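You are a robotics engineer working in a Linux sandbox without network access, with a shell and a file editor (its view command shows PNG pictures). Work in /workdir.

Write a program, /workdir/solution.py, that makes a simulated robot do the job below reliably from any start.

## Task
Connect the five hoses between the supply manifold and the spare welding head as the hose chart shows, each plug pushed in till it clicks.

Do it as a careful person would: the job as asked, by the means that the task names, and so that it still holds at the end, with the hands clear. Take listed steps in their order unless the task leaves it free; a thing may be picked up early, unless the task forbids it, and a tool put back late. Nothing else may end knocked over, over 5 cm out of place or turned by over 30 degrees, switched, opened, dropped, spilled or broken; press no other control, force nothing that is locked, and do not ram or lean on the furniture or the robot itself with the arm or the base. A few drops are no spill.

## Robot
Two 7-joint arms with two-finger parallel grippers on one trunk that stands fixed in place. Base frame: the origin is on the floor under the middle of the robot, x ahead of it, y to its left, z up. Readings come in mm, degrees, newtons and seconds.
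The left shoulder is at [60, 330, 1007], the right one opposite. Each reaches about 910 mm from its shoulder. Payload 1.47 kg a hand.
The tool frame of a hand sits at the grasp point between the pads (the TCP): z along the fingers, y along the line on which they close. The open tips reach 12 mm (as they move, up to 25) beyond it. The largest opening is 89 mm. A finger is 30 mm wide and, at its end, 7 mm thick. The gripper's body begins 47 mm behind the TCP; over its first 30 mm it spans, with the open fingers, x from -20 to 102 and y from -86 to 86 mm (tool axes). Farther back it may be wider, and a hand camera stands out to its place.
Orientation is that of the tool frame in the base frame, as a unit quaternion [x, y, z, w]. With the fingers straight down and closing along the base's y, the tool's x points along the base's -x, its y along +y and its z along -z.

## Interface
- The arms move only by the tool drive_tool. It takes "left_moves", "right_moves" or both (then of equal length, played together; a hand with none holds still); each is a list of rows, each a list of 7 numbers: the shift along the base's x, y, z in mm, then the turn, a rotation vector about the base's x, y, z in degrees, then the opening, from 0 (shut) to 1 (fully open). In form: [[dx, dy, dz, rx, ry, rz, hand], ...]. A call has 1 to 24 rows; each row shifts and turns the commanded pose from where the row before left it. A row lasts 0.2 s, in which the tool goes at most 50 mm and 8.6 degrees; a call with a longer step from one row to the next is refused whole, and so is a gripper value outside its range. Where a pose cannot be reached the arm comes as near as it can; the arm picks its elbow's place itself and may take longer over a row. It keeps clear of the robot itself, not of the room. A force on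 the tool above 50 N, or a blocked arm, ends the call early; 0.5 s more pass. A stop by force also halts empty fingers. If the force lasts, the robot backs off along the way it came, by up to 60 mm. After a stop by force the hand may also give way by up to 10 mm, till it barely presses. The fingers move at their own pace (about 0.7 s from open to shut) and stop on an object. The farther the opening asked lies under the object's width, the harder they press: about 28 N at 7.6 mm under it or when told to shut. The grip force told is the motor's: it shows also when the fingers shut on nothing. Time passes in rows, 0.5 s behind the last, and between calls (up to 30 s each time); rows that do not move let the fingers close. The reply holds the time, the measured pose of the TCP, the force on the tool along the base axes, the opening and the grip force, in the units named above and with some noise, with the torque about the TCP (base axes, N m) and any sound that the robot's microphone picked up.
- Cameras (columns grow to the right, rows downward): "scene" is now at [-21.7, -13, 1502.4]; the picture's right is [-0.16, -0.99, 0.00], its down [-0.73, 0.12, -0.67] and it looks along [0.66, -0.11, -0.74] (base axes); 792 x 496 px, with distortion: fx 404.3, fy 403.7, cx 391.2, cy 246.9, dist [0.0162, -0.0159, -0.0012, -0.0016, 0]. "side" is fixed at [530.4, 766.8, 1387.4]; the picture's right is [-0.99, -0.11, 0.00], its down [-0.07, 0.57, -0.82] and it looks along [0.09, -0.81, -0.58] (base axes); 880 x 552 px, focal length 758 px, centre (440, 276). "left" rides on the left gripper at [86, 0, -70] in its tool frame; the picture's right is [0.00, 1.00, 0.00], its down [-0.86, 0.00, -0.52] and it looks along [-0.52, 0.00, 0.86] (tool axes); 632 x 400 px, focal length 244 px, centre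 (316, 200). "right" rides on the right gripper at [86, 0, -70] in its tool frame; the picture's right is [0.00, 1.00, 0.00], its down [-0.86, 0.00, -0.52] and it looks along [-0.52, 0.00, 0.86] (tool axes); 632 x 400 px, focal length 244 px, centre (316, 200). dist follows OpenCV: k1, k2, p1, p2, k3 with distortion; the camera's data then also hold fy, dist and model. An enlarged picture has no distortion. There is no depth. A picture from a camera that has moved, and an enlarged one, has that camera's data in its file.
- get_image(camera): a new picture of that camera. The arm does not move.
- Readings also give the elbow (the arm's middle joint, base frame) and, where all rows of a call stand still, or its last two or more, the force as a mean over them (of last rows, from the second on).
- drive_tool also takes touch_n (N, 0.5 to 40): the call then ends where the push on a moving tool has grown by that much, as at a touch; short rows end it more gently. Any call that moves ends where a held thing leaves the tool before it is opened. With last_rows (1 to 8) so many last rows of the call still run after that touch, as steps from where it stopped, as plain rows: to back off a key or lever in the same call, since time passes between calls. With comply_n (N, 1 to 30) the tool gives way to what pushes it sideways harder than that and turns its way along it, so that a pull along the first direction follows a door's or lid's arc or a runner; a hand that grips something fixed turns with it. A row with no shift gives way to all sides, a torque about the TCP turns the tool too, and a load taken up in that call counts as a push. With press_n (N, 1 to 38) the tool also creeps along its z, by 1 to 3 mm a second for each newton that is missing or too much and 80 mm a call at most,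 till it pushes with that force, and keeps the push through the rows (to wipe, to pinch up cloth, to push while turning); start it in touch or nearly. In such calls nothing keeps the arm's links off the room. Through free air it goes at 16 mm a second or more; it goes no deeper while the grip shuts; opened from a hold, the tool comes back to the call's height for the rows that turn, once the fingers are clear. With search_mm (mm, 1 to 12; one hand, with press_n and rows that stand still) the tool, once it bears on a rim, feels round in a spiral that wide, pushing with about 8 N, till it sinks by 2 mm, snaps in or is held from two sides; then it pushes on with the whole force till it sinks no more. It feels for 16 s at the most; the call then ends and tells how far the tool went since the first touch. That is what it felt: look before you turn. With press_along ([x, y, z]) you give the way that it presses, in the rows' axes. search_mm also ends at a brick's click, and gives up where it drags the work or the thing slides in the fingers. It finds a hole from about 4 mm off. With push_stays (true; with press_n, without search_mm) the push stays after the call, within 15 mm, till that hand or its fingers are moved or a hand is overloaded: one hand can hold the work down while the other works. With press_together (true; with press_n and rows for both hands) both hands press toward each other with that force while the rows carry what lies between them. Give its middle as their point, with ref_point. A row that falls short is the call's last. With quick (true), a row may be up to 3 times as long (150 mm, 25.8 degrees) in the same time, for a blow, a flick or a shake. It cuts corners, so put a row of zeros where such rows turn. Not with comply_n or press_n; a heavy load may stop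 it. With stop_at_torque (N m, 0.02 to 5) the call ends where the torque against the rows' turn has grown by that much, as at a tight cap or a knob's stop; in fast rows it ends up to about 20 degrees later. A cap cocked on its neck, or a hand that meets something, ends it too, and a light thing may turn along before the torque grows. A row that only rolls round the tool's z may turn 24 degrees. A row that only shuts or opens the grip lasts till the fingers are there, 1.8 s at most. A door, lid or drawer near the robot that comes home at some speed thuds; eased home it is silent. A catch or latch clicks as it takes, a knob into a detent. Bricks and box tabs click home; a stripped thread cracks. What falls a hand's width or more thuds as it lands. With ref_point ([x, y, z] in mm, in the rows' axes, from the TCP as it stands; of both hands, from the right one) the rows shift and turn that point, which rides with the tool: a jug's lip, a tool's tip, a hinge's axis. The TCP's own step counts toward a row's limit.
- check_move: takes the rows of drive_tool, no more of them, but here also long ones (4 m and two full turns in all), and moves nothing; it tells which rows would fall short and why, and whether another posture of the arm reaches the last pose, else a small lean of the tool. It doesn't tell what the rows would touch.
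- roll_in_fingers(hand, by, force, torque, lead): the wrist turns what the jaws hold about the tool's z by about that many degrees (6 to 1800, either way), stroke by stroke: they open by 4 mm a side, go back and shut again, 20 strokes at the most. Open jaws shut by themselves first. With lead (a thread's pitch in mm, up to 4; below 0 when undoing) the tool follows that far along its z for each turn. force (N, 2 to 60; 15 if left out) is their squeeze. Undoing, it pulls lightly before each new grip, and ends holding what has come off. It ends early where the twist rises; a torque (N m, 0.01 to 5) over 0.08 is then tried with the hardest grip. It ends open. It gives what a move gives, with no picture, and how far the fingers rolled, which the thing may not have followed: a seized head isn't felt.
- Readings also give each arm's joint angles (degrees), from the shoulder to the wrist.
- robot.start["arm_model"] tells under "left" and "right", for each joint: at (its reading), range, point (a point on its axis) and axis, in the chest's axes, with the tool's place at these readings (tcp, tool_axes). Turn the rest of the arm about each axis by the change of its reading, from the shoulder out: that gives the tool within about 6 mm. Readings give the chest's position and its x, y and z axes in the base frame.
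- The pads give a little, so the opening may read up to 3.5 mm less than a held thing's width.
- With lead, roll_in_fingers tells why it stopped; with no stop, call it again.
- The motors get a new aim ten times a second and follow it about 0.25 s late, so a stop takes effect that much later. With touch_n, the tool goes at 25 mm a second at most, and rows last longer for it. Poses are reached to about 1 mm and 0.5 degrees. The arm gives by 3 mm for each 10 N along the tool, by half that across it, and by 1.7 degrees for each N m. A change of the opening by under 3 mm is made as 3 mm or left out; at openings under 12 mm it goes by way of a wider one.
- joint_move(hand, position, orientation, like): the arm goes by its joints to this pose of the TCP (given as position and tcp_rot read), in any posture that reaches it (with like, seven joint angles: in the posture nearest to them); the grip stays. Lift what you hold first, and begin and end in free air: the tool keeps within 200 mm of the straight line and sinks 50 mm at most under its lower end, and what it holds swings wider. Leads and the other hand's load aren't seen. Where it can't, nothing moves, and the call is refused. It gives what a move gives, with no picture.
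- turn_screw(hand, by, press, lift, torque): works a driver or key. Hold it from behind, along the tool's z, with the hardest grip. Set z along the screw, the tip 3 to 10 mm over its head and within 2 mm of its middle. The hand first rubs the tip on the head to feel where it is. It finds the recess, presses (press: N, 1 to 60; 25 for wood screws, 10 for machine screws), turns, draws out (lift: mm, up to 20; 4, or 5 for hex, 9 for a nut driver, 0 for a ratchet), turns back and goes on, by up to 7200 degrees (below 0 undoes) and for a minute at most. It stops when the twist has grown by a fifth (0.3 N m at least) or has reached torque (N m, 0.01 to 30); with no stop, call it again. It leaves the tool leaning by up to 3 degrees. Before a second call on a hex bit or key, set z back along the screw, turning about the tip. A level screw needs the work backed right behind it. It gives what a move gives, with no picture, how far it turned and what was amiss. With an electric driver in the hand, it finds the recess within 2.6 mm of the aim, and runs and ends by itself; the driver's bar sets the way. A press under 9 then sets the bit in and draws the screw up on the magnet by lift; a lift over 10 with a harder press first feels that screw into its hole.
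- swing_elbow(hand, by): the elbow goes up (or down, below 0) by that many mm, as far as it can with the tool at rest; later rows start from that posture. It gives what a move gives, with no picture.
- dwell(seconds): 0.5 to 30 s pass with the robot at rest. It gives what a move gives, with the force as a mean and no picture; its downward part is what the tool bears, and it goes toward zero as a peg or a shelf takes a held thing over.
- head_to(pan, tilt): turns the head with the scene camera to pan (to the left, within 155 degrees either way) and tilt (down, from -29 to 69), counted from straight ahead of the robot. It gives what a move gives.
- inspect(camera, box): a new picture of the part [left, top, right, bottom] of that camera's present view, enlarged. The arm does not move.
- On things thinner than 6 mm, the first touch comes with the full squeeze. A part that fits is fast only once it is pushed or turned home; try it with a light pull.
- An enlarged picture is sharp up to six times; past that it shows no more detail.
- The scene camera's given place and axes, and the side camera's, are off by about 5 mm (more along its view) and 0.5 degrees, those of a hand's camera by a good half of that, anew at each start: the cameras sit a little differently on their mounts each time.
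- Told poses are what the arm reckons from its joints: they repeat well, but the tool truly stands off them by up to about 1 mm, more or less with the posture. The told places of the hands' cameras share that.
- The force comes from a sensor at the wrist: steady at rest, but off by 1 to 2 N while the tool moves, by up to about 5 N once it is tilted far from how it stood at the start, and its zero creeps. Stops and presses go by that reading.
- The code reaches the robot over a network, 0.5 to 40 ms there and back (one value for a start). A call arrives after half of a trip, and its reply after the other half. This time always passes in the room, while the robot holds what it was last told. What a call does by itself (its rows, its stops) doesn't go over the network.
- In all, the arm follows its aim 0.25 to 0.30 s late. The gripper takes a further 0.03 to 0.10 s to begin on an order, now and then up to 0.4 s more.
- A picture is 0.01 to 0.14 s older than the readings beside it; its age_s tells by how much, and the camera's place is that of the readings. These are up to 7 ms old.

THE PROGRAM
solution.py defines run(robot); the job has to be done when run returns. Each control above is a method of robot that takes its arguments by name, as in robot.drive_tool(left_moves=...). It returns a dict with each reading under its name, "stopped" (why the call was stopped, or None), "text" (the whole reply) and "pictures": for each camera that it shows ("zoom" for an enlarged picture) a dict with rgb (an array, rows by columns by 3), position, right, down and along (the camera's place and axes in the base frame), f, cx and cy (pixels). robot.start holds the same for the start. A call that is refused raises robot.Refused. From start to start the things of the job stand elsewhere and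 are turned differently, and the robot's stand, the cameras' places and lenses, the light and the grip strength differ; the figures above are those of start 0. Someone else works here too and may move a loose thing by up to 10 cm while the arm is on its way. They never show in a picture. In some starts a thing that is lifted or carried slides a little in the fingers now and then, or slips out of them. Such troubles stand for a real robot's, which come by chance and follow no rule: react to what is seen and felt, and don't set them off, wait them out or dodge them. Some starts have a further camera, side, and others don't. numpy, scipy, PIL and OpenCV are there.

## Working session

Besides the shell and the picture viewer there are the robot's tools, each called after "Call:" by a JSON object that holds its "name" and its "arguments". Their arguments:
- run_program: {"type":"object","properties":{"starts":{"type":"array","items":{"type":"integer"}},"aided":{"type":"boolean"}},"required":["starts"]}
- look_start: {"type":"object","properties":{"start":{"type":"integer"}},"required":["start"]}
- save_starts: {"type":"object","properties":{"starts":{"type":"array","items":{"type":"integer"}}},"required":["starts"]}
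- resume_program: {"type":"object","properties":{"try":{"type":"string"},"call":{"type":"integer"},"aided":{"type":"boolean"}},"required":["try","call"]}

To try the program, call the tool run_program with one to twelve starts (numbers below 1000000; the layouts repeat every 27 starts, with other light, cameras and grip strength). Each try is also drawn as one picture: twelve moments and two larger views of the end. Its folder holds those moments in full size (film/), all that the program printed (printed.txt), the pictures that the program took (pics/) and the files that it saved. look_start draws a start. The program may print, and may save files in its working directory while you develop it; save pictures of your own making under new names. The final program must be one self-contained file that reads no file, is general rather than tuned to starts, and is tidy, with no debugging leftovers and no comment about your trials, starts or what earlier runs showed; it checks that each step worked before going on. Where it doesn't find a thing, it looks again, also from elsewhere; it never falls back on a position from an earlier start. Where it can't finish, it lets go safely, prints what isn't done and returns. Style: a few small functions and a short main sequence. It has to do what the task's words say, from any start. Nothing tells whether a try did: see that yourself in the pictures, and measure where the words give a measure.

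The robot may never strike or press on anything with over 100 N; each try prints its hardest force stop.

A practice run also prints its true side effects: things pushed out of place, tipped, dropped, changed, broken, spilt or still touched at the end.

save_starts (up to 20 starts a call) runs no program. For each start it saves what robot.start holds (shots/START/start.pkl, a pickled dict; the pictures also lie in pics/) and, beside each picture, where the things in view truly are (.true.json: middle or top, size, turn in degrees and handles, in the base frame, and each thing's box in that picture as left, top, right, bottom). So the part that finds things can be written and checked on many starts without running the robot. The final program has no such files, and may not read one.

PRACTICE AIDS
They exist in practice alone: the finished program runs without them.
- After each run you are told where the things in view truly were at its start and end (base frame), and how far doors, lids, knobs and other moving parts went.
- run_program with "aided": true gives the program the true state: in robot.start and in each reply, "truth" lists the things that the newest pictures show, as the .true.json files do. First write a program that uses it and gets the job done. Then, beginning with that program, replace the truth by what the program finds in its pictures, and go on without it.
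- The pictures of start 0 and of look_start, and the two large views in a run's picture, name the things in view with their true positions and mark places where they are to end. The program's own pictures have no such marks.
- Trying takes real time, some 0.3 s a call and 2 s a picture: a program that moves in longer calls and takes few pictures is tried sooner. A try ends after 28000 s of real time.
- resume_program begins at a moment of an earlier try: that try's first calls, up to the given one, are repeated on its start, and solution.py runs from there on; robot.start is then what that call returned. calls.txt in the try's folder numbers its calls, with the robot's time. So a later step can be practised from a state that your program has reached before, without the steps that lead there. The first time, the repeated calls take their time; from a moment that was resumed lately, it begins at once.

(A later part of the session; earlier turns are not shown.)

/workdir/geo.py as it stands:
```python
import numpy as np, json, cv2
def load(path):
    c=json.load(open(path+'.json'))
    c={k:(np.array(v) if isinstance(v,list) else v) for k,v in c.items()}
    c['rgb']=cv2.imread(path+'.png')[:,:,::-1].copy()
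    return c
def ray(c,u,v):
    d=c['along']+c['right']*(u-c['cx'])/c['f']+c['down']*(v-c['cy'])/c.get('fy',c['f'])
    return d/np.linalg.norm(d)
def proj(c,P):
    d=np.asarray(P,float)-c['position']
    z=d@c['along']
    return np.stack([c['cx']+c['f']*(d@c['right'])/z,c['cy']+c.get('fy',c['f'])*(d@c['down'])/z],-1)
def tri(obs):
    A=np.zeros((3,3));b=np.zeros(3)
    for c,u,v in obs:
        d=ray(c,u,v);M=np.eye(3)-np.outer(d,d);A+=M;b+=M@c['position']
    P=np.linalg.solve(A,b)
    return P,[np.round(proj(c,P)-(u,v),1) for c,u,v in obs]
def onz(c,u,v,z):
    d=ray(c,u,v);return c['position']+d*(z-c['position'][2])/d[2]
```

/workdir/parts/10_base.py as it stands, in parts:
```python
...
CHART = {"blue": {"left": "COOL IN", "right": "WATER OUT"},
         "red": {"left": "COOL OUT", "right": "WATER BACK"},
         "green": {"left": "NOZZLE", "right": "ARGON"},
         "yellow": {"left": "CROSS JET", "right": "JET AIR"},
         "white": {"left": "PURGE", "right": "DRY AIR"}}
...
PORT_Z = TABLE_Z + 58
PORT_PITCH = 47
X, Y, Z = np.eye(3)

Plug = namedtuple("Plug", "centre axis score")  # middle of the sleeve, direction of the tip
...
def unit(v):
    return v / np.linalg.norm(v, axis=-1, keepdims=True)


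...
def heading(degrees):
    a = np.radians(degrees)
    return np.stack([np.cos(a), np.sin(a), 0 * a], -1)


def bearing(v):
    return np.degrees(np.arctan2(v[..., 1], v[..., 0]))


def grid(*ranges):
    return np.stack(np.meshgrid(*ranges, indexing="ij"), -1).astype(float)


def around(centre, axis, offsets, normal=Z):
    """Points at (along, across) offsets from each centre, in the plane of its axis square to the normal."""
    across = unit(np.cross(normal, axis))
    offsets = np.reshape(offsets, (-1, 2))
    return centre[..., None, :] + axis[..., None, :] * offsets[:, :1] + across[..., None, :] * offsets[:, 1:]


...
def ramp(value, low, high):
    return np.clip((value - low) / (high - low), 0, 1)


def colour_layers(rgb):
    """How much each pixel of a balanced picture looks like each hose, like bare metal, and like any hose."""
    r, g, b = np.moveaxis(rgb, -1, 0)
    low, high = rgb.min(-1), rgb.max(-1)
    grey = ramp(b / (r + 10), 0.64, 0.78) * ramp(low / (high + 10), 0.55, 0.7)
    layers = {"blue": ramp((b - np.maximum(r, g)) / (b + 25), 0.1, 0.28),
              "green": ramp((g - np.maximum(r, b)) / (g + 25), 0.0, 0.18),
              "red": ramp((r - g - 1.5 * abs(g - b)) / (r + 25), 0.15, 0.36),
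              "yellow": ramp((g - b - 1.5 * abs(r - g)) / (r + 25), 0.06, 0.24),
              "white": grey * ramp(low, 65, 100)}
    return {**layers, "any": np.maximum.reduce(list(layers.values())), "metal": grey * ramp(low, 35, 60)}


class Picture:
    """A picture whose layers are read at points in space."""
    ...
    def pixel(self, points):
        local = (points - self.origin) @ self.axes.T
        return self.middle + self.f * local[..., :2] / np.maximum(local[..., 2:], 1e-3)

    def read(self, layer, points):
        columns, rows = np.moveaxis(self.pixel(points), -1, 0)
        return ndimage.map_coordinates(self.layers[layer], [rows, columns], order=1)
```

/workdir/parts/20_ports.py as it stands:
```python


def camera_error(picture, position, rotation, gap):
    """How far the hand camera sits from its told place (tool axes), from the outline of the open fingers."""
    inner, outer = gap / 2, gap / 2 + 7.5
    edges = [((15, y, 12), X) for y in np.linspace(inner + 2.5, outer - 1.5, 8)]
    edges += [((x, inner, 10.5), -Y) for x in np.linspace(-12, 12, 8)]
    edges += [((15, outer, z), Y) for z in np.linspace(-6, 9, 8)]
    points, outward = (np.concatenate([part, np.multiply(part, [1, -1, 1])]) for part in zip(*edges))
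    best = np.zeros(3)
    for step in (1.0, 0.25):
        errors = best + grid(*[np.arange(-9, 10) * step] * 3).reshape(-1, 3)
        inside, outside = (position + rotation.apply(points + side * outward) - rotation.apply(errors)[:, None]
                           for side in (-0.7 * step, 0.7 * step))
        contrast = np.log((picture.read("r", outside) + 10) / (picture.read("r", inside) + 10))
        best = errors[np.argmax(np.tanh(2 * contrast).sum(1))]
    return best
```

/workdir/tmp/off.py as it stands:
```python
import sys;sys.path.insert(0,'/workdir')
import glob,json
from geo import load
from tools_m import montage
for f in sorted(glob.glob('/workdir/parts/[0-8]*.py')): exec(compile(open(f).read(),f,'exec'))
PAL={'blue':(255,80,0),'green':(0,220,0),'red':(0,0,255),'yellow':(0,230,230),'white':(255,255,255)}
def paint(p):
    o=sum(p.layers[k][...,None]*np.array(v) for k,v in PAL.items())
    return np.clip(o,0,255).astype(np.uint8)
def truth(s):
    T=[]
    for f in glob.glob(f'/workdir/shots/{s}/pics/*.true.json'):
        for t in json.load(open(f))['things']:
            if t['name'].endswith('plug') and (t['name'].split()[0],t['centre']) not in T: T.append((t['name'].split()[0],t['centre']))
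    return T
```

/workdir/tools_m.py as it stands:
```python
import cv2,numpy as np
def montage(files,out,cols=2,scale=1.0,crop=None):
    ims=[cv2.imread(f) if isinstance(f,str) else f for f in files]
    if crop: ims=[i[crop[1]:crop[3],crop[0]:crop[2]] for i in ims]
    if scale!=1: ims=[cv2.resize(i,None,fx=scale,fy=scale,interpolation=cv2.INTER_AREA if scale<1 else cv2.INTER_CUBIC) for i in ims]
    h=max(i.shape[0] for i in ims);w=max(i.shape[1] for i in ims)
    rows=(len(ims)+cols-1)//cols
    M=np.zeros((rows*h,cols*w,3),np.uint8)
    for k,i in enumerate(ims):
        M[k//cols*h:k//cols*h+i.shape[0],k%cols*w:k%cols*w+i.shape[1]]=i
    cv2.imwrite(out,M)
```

View /workdir/tmp/a.png

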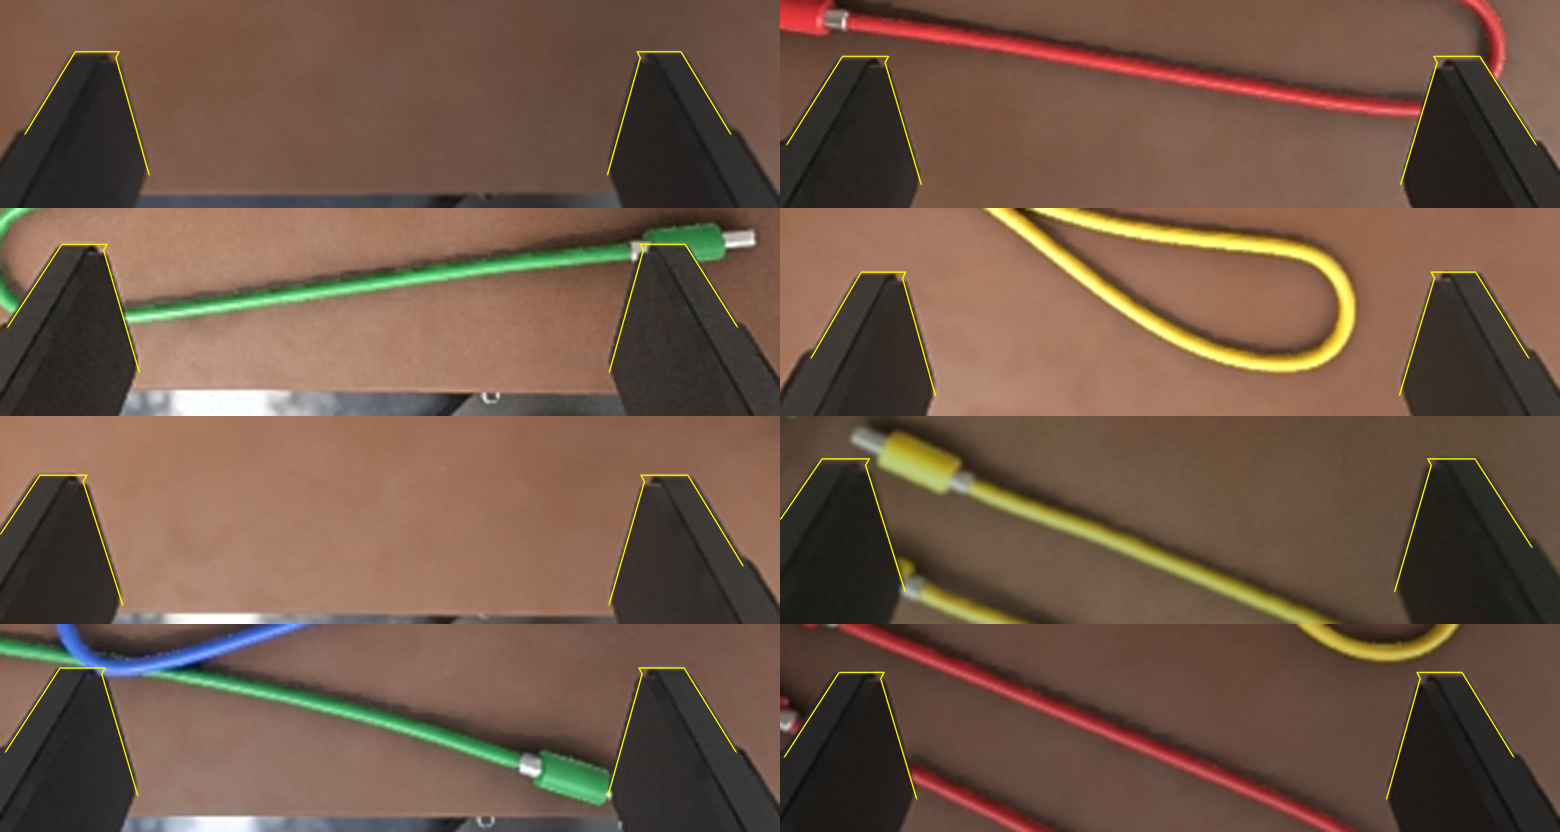

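```bash
cd /workdir && cat >> parts/20_ports.py <<'E'


def find_blocks(pictures):
    """Rough middles of the two rows of five blue collars, by the hand that serves them."""
    points = grid(np.arange(600, 880, 1.5), np.arange(-480, 480, 1.5), [PORT_Z])[:, :, 0]
    blue = np.max([picture.read("blue", points) for picture in pictures], 0)
    spots = np.minimum(ndimage.gaussian_filter(blue, 2.5), 0.6) - ndimage.uniform_filter(blue, (5, 31))
    spots = ndimage.maximum_filter(spots, 3)
    rows = sum(np.roll(spots, round(k * PORT_PITCH / 1.5), 1) for k in range(-2, 3))
    found = []
    for _ in range(2):
        if rows.max() < 0.9:
            return None
        found.append(points.reshape(-1, 3)[rows.argmax()])
        rows[abs(points[..., 1] - found[-1][1]) < 5.5 * PORT_PITCH] = 0
    return dict(zip(("left", "right"), sorted(found, key=lambda middle: -middle[1])))
E
cat >> tmp/off.py <<'E'
def handpic(f,e=None):
    c=load(f);p=Picture(c)
    loc=np.array([[0,1,0],[-.8557,0,-.5174],[-.5174,0,.8557]])
    R=Rotation.from_matrix(p.axes.T@loc);pos=p.origin-R.apply([86,0,-70])
    if e is None: e=camera_error(p,pos,R,88.7)
    p.origin=p.origin+R.apply(e);p.rgb=c['rgb']
    return p,e
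def rectify(p,P):
    return np.stack([p.read(k,P) for k in 'bgr'],-1).astype(np.uint8)
E
cat > tmp/f.py <<'E'
from off import *
outs=[]
for s in [2,3,4,7,8,14,17,19]:
    d=f'runs/012_start{s}/pics/'
    B=find_blocks([Picture(load(d+n)) for n in ('009_zoom','010_zoom')]);print(s,B)
    for h,n,z in (('left','012_left','013_zoom'),('right','020_right','021_zoom')):
        p,e=handpic(d+n);q,_=handpic(d+z,e)
        P=B[h]+grid([0],np.arange(120,-120,-.3),np.arange(25,-25,-.3))[0].transpose(1,0,2)
        outs.append(rectify(q,P))
montage(outs,'tmp/a.png',2)
E
python3 tmp/f.py
```

```text
2 {'left': array([726., 219., 798.]), 'right': array([ 724.5, -169.5,  798. ])}
3 {'left': array([733.5, 172.5, 798. ]), 'right': array([ 736.5, -162. ,  798. ])}
4 {'left': array([727.5, 214.5, 798. ]), 'right': array([ 729., -168.,  798.])}
7 {'left': array([733.5, 229.5, 798. ]), 'right': array([ 733.5, -151.5,  798. ])}
8 {'left': array([705., 219., 798.]), 'right': array([ 723., -153.,  798.])}
14 {'left': array([745.5, 219. , 798. ]), 'right': array([ 745.5, -166.5,  798. ])}
17 {'left': array([733.5, 220.5, 798. ]), 'right': array([ 732., -162.,  798.])}
19 {'left': array([739.5, 226.5, 798. ]), 'right': array([ 754.5, -160.5,  798. ])}
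```

View /workdir/tmp/a.png

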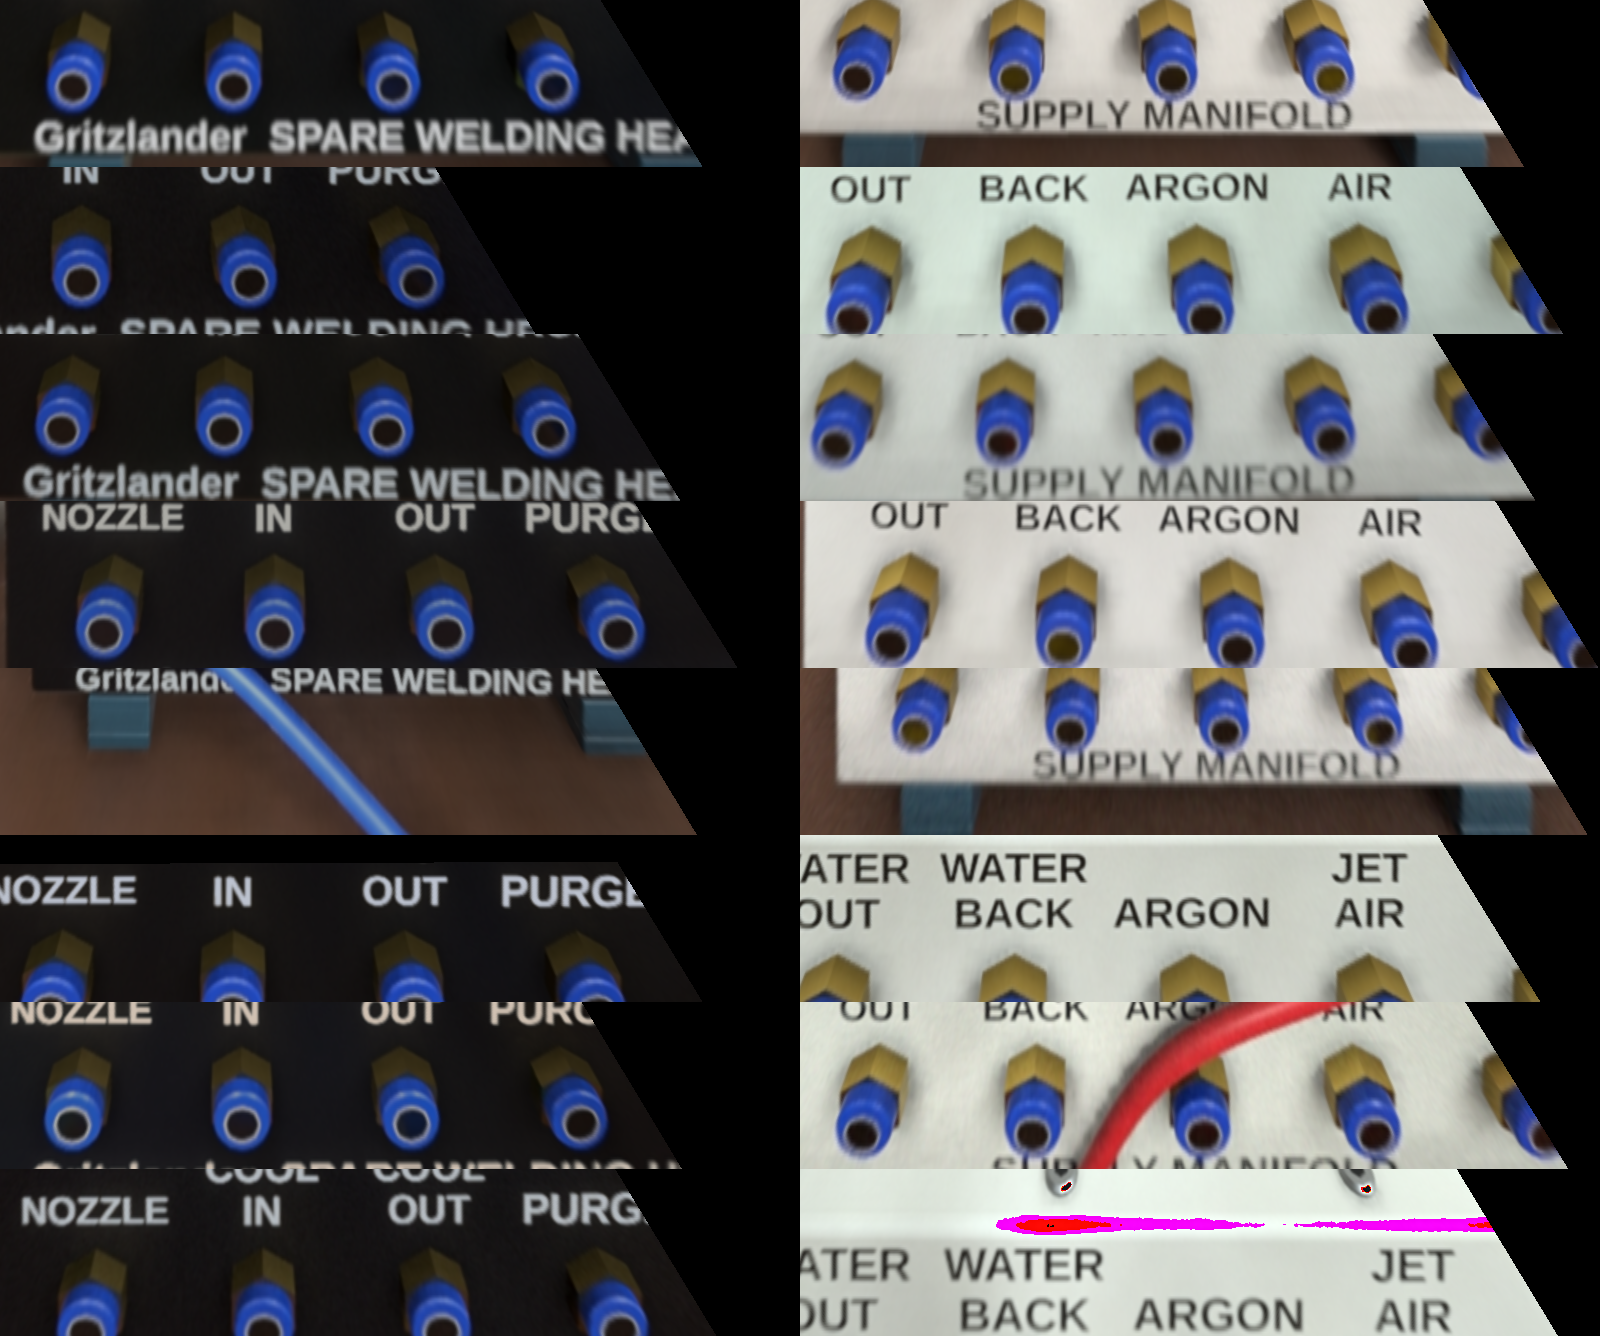

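```bash
cd /workdir && python3 - <<'E'
s=open('parts/10_base.py').read()
s=s.replace('''like each hose, like bare metal, and like any hose."""''','''like each hose, any hose, bare metal and the table."""''')
s=s.replace('''    return {**layers, "any": np.maximum.reduce(list(layers.values())), "metal": grey * ramp(low, 35, 60)}''',
'''    hose = np.maximum.reduce(list(layers.values()))
    return {**layers, "hose": hose, "metal": grey * ramp(low, 35, 60),
            "table": ramp((r - b) / (r + 25), 0.12, 0.22) * (1 - hose)}''')
open('parts/10_base.py','w').write(s)
s=open('parts/20_ports.py').read()
s=s[:s.index('def find_blocks')]+'''def find_rows(pictures):
    """Rough middles of the rows of five blue collars that the pictures show, from left to right."""
    points = grid(np.arange(600, 880, 1.5), np.arange(-480, 480, 1.5), [PORT_Z])[:, :, 0]
    blue, table = (np.max([picture.read(layer, points) for picture in pictures], 0) for layer in ("blue", "table"))
    spots = np.minimum(ndimage.gaussian_filter(blue, 2.5), 0.6) - ndimage.uniform_filter(blue, (5, 31))
    spots = ndimage.maximum_filter(spots - ndimage.uniform_filter(table, (9, 31)), 3)
    rows = sum(np.roll(spots, round(k * PORT_PITCH / 1.5), 1) for k in range(-2, 3))
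    found = []
    while rows.max() > 0.7:
        found.append(points.reshape(-1, 3)[rows.argmax()])
        rows[abs(points[..., 1] - found[-1][1]) < 5.5 * PORT_PITCH] = 0
    return sorted(found[:2], key=lambda middle: -middle[1])


def find_bore(picture, near):
    """A point on the line of sight to the dark bore of the collar near a place, or None."""
    angles = np.radians(np.arange(0, 360, 20))
    circle = np.stack([0 * angles, np.cos(angles), np.sin(angles)], -1)
    for step in (0.8, 0.1):
        places = near + grid([0], *[np.arange(-14, 15) * step] * 2).reshape(-1, 1, 3)
        rim, bore, core = (picture.read("b", places + radius * circle) for radius in (5.0, 3.5, 1.5))
        contrast = np.tanh(np.log((rim + 20) / ((bore + core) / 2 + 20))).mean(1)
        near = places[contrast.argmax(), 0]
    collar = picture.read("blue", near + 6.5 * circle).mean()
    return near if contrast.max() > 0.35 and collar > 0.5 else None


def fit_ports(pictures, rough):
    """Mouths of the five ports and the way into them, or None if too few collars are clear."""
    steps = np.arange(2, -3, -1) * PORT_PITCH
    sights = []
    for picture in pictures:
        for middle in find_rows([picture]):
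            if np.linalg.norm(middle - rough) < 60:
                bores = [(k, find_bore(picture, middle + [-2, step, 0])) for k, step in enumerate(steps)]
                sights += [(k, picture.origin, unit(bore - picture.origin)) for k, bore in bores if bore is not None]
    if len({k for k, _, _ in sights}) < 3:
        return None
    index, origins, rays = (np.array(column) for column in zip(*sights))

    def mouths(row):
        return row[:3] + steps[:, None] * heading(row[3] + 90)

    def misses(row):
        return np.cross(mouths(row)[index] - origins, rays).ravel()

    fit = least_squares(misses, [*rough, 0], loss="cauchy", f_scale=0.4)
    DBG.append((fit.x.round(2), index, np.linalg.norm(fit.fun.reshape(-1, 3), axis=1).round(2)))
    return mouths(fit.x), heading(fit.x[3])
DBG=[]
'''
open('parts/20_ports.py','w').write(s)
E
cat > tmp/f.py <<'E'
from off import *
outs=[]
for s in [2,3,4,7,8,14,17,19]:
    d=f'runs/012_start{s}/pics/'
    B=find_rows([Picture(load(d+n)) for n in ('009_zoom','010_zoom')]);print(s,B)
    for b,n,z in ((B[0],'012_left','013_zoom'),(B[1],'020_right','021_zoom')):
        p,e=handpic(d+n);q,_=handpic(d+z,e)
        for pp in (p,q):
            DBG.clear();fit_ports([pp],b);print('   ',find_rows([pp]),*(DBG[0] if DBG else ['none']))
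E
python3 tmp/f.py
```

```text
2 [array([706.5, 214.5, 798. ]), array([ 715.5, -163.5,  798. ])]
    [array([721.5, 223.5, 798. ])] [7.2343e+02 2.2212e+02 8.0170e+02 7.0000e-02] [0 1 2 3 4] [0.06 0.02 0.09 0.1  0.08]
    [array([724.5, 220.5, 798. ])] [723.2  222.14 801.63   0.  ] [0 1 2 3] [0.03 0.04 0.01 0.02]
    [array([ 724.5, -160.5,  798. ])] [ 7.2325e+02 -1.6069e+02  8.0117e+02  5.0000e-02] [0 1 2 3 4] [0.09 0.12 0.08 0.1  0.09]
    [array([ 726., -159.,  798.])] [ 7.2367e+02 -1.6090e+02  8.0117e+02  1.0000e-02] [0 1 2 3] [0.04 0.05 0.03 0.03]
3 [array([715.5, 216. , 798. ]), array([ 726. , -157.5,  798. ])]
    [array([726., 222., 798.])] [ 7.2448e+02  2.2100e+02  8.0340e+02 -3.0000e-02] [0 1 2 3 4] [0.02 0.05 0.04 0.03 0.01]
    [array([730.5, 222. , 798. ])] [ 7.2424e+02  2.2124e+02  8.0317e+02 -9.0000e-02] [0 1 2 3] [0.03 0.03 0.04 0.04]
    [array([ 727.5, -160.5,  798. ])] [ 7.2467e+02 -1.5990e+02  8.0300e+02  1.7000e-01] [0 1 2 3 4] [0.08 0.12 0.11 0.08 0.05]
    [array([ 730.5, -159. ,  798. ])] [ 7.2487e+02 -1.5985e+02  8.0295e+02  1.2000e-01] [0 1 2 3] [0.03 0.03 0.04 0.03]
4 [array([709.5, 210. , 798. ]), array([ 720. , -163.5,  798. ])]
    [array([721.5, 220.5, 798. ])] [ 7.2292e+02  2.2047e+02  8.0151e+02 -2.3000e-01] [0 1 2 3 4] [0.02 0.05 0.02 0.03 0.02]
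    [array([726., 216., 798.])] [ 7.2275e+02  2.2033e+02  8.0143e+02 -2.0000e-01] [0 1 2 3] [0.02 0.04 0.05 0.02]
    [array([ 726., -156.,  798.])] [ 7.2395e+02 -1.5684e+02  8.0126e+02  3.1000e-01] [0 1 2 3 4] [0.11 0.04 0.17 0.07 0.17]
    [array([ 727.5, -154.5,  798. ])] [ 7.2391e+02 -1.5671e+02  8.0119e+02  2.9000e-01] [0 1 2 3] [0.02 0.   0.06 0.04]
7 [array([714. , 226.5, 798. ]), array([ 726., -147.,  798.])]
    [array([721.5, 220.5, 798. ])] [ 7.2193e+02  2.2037e+02  8.0224e+02 -4.0000e-02] [0 1 2 3 4] [0.08 0.08 0.05 0.03 0.03]
    [array([724.5, 219. , 798. ])] [ 7.2181e+02  2.2041e+02  8.0225e+02 -6.0000e-02] [0 1 2 3] [0.02 0.01 0.07 0.05]
    [array([ 724.5, -159. ,  798. ])] [ 7.2313e+02 -1.5930e+02  8.0074e+02 -4.8000e-01] [0 1 2 3 4] [0.01 0.02 0.   0.08 0.06]
    [array([ 726. , -157.5,  798. ])] [ 7.2317e+02 -1.5931e+02  8.0057e+02 -4.8000e-01] [0 1 2 3] [0.01 0.03 0.04 0.01]
8 [array([705., 219., 798.]), array([ 714., -147.,  798.])]
    [array([721.5, 222. , 798. ])] [ 7.2236e+02  2.1986e+02  8.0234e+02 -2.9000e-01] [0 1 2 3 4] [0.11 0.14 0.06 0.03 0.08]
    [array([723. , 217.5, 798. ])] [ 7.2238e+02  2.1984e+02  8.0221e+02 -2.7000e-01] [0 1 2 3] [0.05 0.04 0.09 0.07]
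    [array([ 724.5, -162. ,  798. ])] [ 7.2374e+02 -1.6078e+02  8.0182e+02 -4.0000e-02] [0 1 2 3 4] [0.03 0.04 0.05 0.07 0.08]
    [array([ 727.5, -159. ,  798. ])] [ 7.2397e+02 -1.6071e+02  8.0164e+02 -1.0000e-02] [0 1 2 3] [0.02 0.02 0.1  0.06]
14 [array([724.5, 216. , 798. ]), array([ 735. , -160.5,  798. ])]
    [array([724.5, 222. , 798. ])] [ 7.2495e+02  2.2180e+02  8.0240e+02 -1.1000e-01] [0 1 2 3 4] [0.05 0.04 0.05 0.03 0.02]
    [array([729. , 220.5, 798. ])] [ 7.2477e+02  2.2191e+02  8.0250e+02 -8.0000e-02] [0 1 2 3] [0.06 0.07 0.05 0.06]
    [array([ 726., -159.,  798.])] [ 7.2397e+02 -1.5983e+02  8.0233e+02  3.0000e-02] [0 1 2 3 4] [0.09 0.08 0.05 0.04 0.05]
    [array([ 729. , -157.5,  798. ])] [ 7.2409e+02 -1.5993e+02  8.0221e+02  6.0000e-02] [0 1 2 3] [0.03 0.06 0.03 0.01]
17 [array([714., 216., 798.]), array([ 723., -156.,  798.])]
    [array([723., 222., 798.])] [7.2338e+02 2.2136e+02 8.0283e+02 1.5000e-01] [0 1 2 3 4] [0.01 0.04 0.01 0.08 0.05]
    [array([726. , 220.5, 798. ])] [7.2330e+02 2.2124e+02 8.0266e+02 1.1000e-01] [0 1 2 3] [0.05 0.06 0.08 0.07]
    [array([ 726., -159.,  798.])] [ 7.2292e+02 -1.6008e+02  8.0232e+02 -9.0000e-02] [0 1 2 3 4] [0.04 0.02 0.04 0.04 0.05]
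    [array([ 727.5, -159. ,  798. ])] [ 7.2321e+02 -1.6011e+02  8.0212e+02 -5.0000e-02] [0 1 2 3] [0.05 0.07 0.07 0.06]
19 [array([739.5, 226.5, 798. ]), array([ 745.5, -157.5,  798. ])]
    [array([721.5, 222. , 798. ])] [7.2316e+02 2.2092e+02 8.0217e+02 1.3000e-01] [0 1 2 3 4] [0.08 0.06 0.02 0.12 0.13]
    [array([726. , 220.5, 798. ])] [7.2309e+02 2.2102e+02 8.0221e+02 1.4000e-01] [0 1 2 3] [0.04 0.03 0.06 0.05]
    [array([ 723., -159.,  798.])] [ 7.2158e+02 -1.5950e+02  8.0095e+02 -1.1000e-01] [0 1 2 3 4] [0.03 0.07 0.07 0.13 0.12]
    [array([ 726. , -157.5,  798. ])] [ 7.2194e+02 -1.5934e+02  8.0068e+02 -7.0000e-02] [0 1 2 3] [0.01 0.04 0.06 0.03]
```

```bash
cd /workdir && sed -i 's/^PORT_PITCH = 47/PORT_PITCH = 48/' parts/10_base.py && cat > parts/30_plugs.py <<'E'


def find_plugs(picture, colour, points):
    """Plugs of a colour that seem to lie level on a grid of points 2 mm apart, best first."""
    blob = ndimage.gaussian_filter(picture.read(colour, points), 2.2)
    peaks = points[(blob > 0.6) & (blob > ndimage.maximum_filter(blob, 5) - 0.03)
                   & (ndimage.uniform_filter(blob, 25) < 0.55)]
    peaks = peaks[::len(peaks) // 1500 + 1]
    centres, axes = np.broadcast_arrays(peaks[:, None], heading(np.arange(0, 360, 7.5)))
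    parts = [(colour, [-11, -6, 0, 6, 11], [-4, 0, 4], 0.6), (colour, [-8, 0, 8], [-12, 12], -0.35),
             ("metal", [19, 22, 25], [0], 0.15), ("metal", [-18], [0], 0.1), (colour, [-20, 20], [-8.5, 8.5], -0.25),
             (colour, [-27, -32, -37], [-1.5, 1.5], 0.2), (colour, [33, 38], [-1.5, 1.5], -0.2)]
    scores = sum(weight * picture.read(layer, around(centres, axes, grid(along, across))).mean(-1)
                 for layer, along, across, weight in parts)
    plugs = []
    while scores.size and scores.max() > 0.6:
        i, j = np.unravel_index(scores.argmax(), scores.shape)
        plugs.append(Plug(centres[i, j], axes[i, j], scores[i, j]))
        scores[np.linalg.norm(peaks - peaks[i], axis=1) < 12] = 0
    return plugs


def fit_sleeve(picture, colour, plug, ends=(1, -1)):
    """The plug moved so that its sleeve fits the outline in a picture; the score is the share of good edges."""
    def edge(starts, way, low, high):
        steps = np.arange(low, high, 0.05)
        values = picture.read(colour, starts[:, None] + steps[:, None] * way)
        fall = -ndimage.gaussian_filter1d(values, 10, order=1, mode="nearest")
        return np.where(fall.max(1) > 0.01, steps[fall.argmax(1)], np.nan)

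    centre, axis = plug.centre, plug.axis
    along = np.linspace(-11, 11, 23)
    for _ in range(4):
        across = unit(np.cross(picture.origin - centre, axis))
        left, right = (edge(centre + along[:, None] * axis, way, 4, 11) for way in (across, -across))
        if np.isfinite(left + right).sum() < 8:
            return Plug(centre, axis, 0)
        good = abs(left + right - np.nanpercentile(left + right, 60, method="lower")) < 0.5
        if good.sum() < 6:
            return Plug(centre, axis, 0)
        slope, shift = np.polyfit(along[good], (left - right)[good] / 2, 1)
        centre, axis = centre + shift * across, unit(axis + slope * across)
        centre = picture.origin + (centre - picture.origin) * SLEEVE_WIDTH / (left + right)[good].mean()
        flanks = centre + np.array([[-5.7], [-5.3], [5.3], [5.7]]) * across
        shifts = np.concatenate([end * (edge(flanks, end * axis, 6, 22) - SLEEVE_LENGTH / 2) for end in ends])
        if np.isnan(shifts).all():
            return Plug(centre, axis, 0)
        centre = centre + np.nanmedian(shifts) * axis
    return Plug(centre, axis, good.mean())


def triangulate(sightings):
    """The plug in space from two (picture, plug) pairs; the score is how far the lines of sight miss."""
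    origins = np.array([picture.origin for picture, _ in sightings])
    rays = unit(np.array([plug.centre for _, plug in sightings]) - origins)
    depths = np.linalg.lstsq(rays.T * [1, -1], origins[1] - origins[0], rcond=None)[0]
    nearest = origins + depths[:, None] * rays
    axis = unit(np.cross(*np.cross(rays, [plug.axis for _, plug in sightings])))
    return Plug(nearest.mean(0), axis * np.sign(axis @ sightings[0][1].axis), np.linalg.norm(nearest[0] - nearest[1]))


def trace_hose(picture, colour, plug, length=150):
    """Points 5 mm apart along the hose from the back of a plug on."""
    paths = (plug.centre - 22 * plug.axis)[None, None]
    ways, scores = np.array([bearing(-plug.axis)]), np.zeros(1)
    bends = np.arange(-12, 13, 3)
    for _ in range(length // 5):
        ways = (ways[:, None] + bends).ravel()
        paths = np.repeat(paths, len(bends), 0)
        ends = paths[:, -1] + 5 * heading(ways)
        own = picture.read(colour, around(ends, heading(ways), grid([0], [-2, 0, 2]))).mean(1)
        scores = (scores[:, None] - (bends / 18) ** 2).ravel() + np.maximum(own, 0.4 * picture.read("hose", ends))
        order = np.argsort(-scores)
        _, first = np.unique(np.c_[ends[order] // 1.5, ways[order] // 6], axis=0, return_index=True)
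        keep = order[np.sort(first)[:80]]
        paths, ways, scores = np.concatenate([paths, ends[:, None]], 1)[keep], ways[keep], scores[keep]
    return paths[0]
E
sed -i 's/^X, Y, Z = np.eye(3)/SLEEVE_WIDTH, SLEEVE_LENGTH, TIP_LENGTH = 14, 28, 14\nX, Y, Z = np.eye(3)/' parts/10_base.py
cat >> tmp/off.py <<'E'
def drawplug(im,p,pl,col=(255,0,255),k=1):
    q=p.pixel(around(pl.centre,pl.axis,[(14,7),(-14,7),(-14,-7),(14,-7),(14,7),(14,0),(28,0)]))*k
    cv2.polylines(im,[(q*16).astype(np.int32)],False,col,1,cv2.LINE_AA,4)
    cv2.putText(im,'%.2f'%pl.score,tuple(int(v) for v in q[-1]),0,.4,(255,255,255))
def drawpath(im,p,P,col=(0,0,0)):
    cv2.polylines(im,[(p.pixel(P)*16).astype(np.int32)],False,col,1,cv2.LINE_AA,4)
E
cat > tmp/f.py <<'E'
from off import *
import time
outs=[]
G=grid(np.arange(440,900,2),np.arange(-560,560,2),[747])[:,:,0]
for s in [2,3,4,7,8,14,17,19]:
    d=f'runs/012_start{s}/pics/'
    for n in ('009_zoom','010_zoom'):
        c=load(d+n);p=Picture(c);im=c['rgb'][:,:,::-1].copy();t=time.time()
        for col in CHART:
            for pl in find_plugs(p,col,G):
                drawplug(im,p,pl);drawpath(im,p,trace_hose(p,col,pl))
        print(s,n,round(time.time()-t,1));outs.append(im[60:470])
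montage(outs[:8],'tmp/a.png',2);montage(outs[8:],'tmp/b.png',2)
E
python3 tmp/f.py
```

```text
2 009_zoom 2.3
2 010_zoom 2.4
3 009_zoom 1.7
3 010_zoom 2.6
4 009_zoom 1.6
4 010_zoom 2.7
7 009_zoom 2.5
7 010_zoom 2.1
8 009_zoom 2.5
8 010_zoom 2.1
14 009_zoom 2.5
14 010_zoom 3.4
17 009_zoom 1.4
17 010_zoom 2.9
19 009_zoom 2.7
19 010_zoom 2.6
```

View /workdir/tmp/a.png

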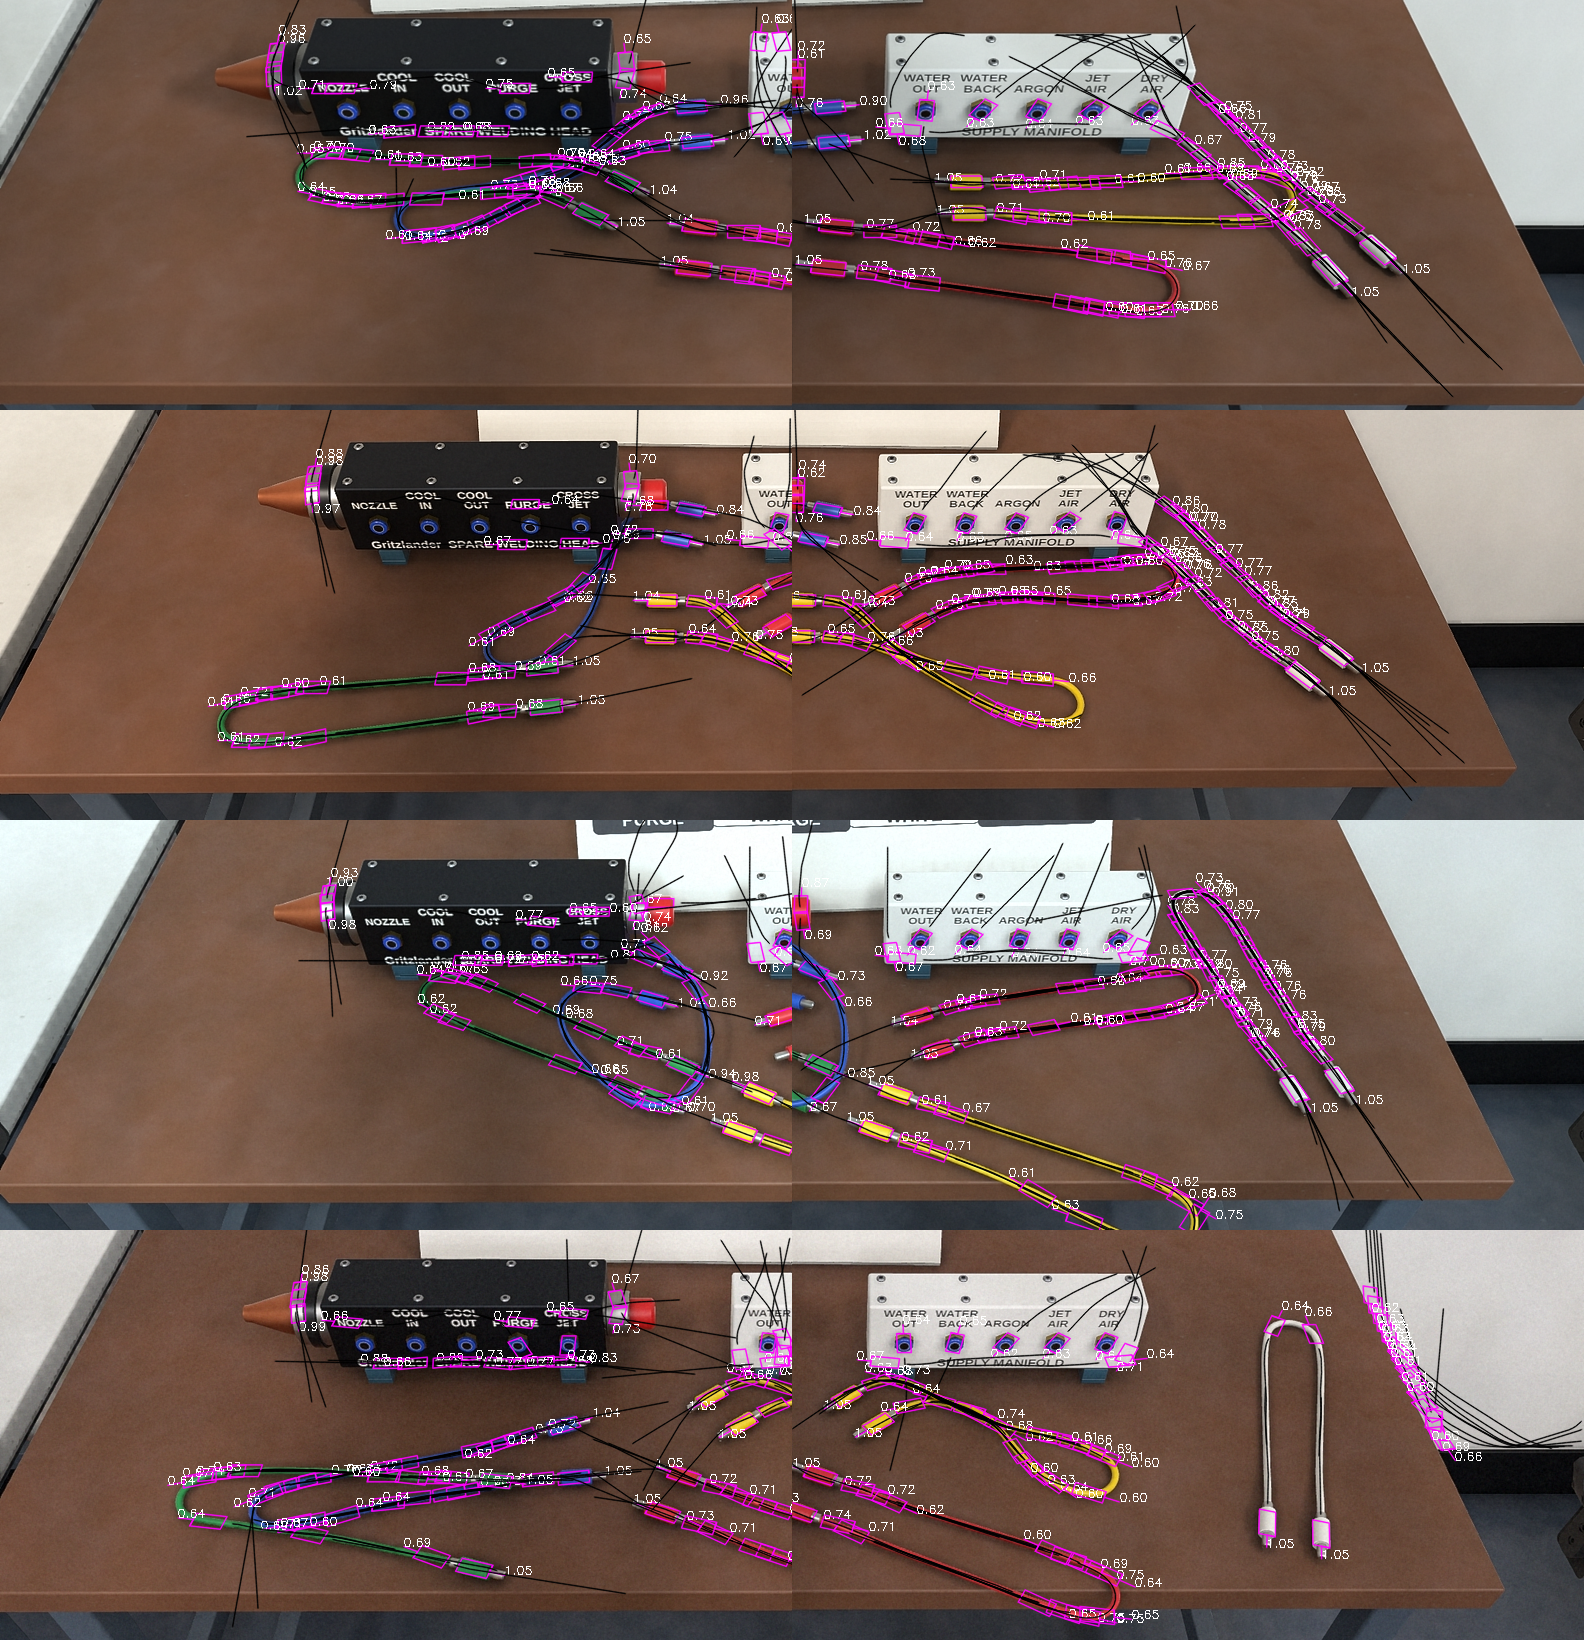

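```bash
cd /workdir && python3 - <<'E'
s=open('parts/30_plugs.py').read()
s=s.replace('(colour, [-11, -6, 0, 6, 11], [-4, 0, 4], 0.6)','(colour, [-11, -6, 0, 6, 11], [-5.5, -5, 0, 5, 5.5], 0.6)')
s=s.replace('blob > 0.6)','blob > 0.7)').replace('scores.max() > 0.6','scores.max() > 0.75')
open('parts/30_plugs.py','w').write(s)
E
cat > tmp/f.py <<'E'
from off import *
import itertools
outs=[]
BOX={'left':[((9,-128,-38),(82,128,42)),((15,128,-36),(78,160,38)),((28,160,-20),(66,232,20)),((26,-184,-20),(66,-128,22))],'right':[((9,-128,-38),(55,128,42))]}
M={'left':np.array([725.5,220,798]),'right':np.array([725.5,-160,798])}
def drawbox(im,p,lo,hi,k=1):
    C=np.array(list(itertools.product(*zip(lo,hi))),float)
    for a,b in itertools.combinations(C,2):
        if (a!=b).sum()==1 and min((a-p.origin)@p.axes[2],(b-p.origin)@p.axes[2])>5: drawpath(im,p,np.array([a,b]),(255,0,255))
for f in ['runs/012_start2/pics/009_zoom','runs/012_start2/pics/010_zoom','runs/011_start0/pics/017_side','runs/011_start0/pics/021_left']:
    c=load(f);p=Picture(c);im=c['rgb'][:,:,::-1].copy()
    for h in M:
        for lo,hi in BOX[h]: drawbox(im,p,M[h]+lo,M[h]+hi)
    outs.append(im)
montage(outs,'tmp/a.png',2)
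E
python3 tmp/f.py
```

```text
(no output)
```

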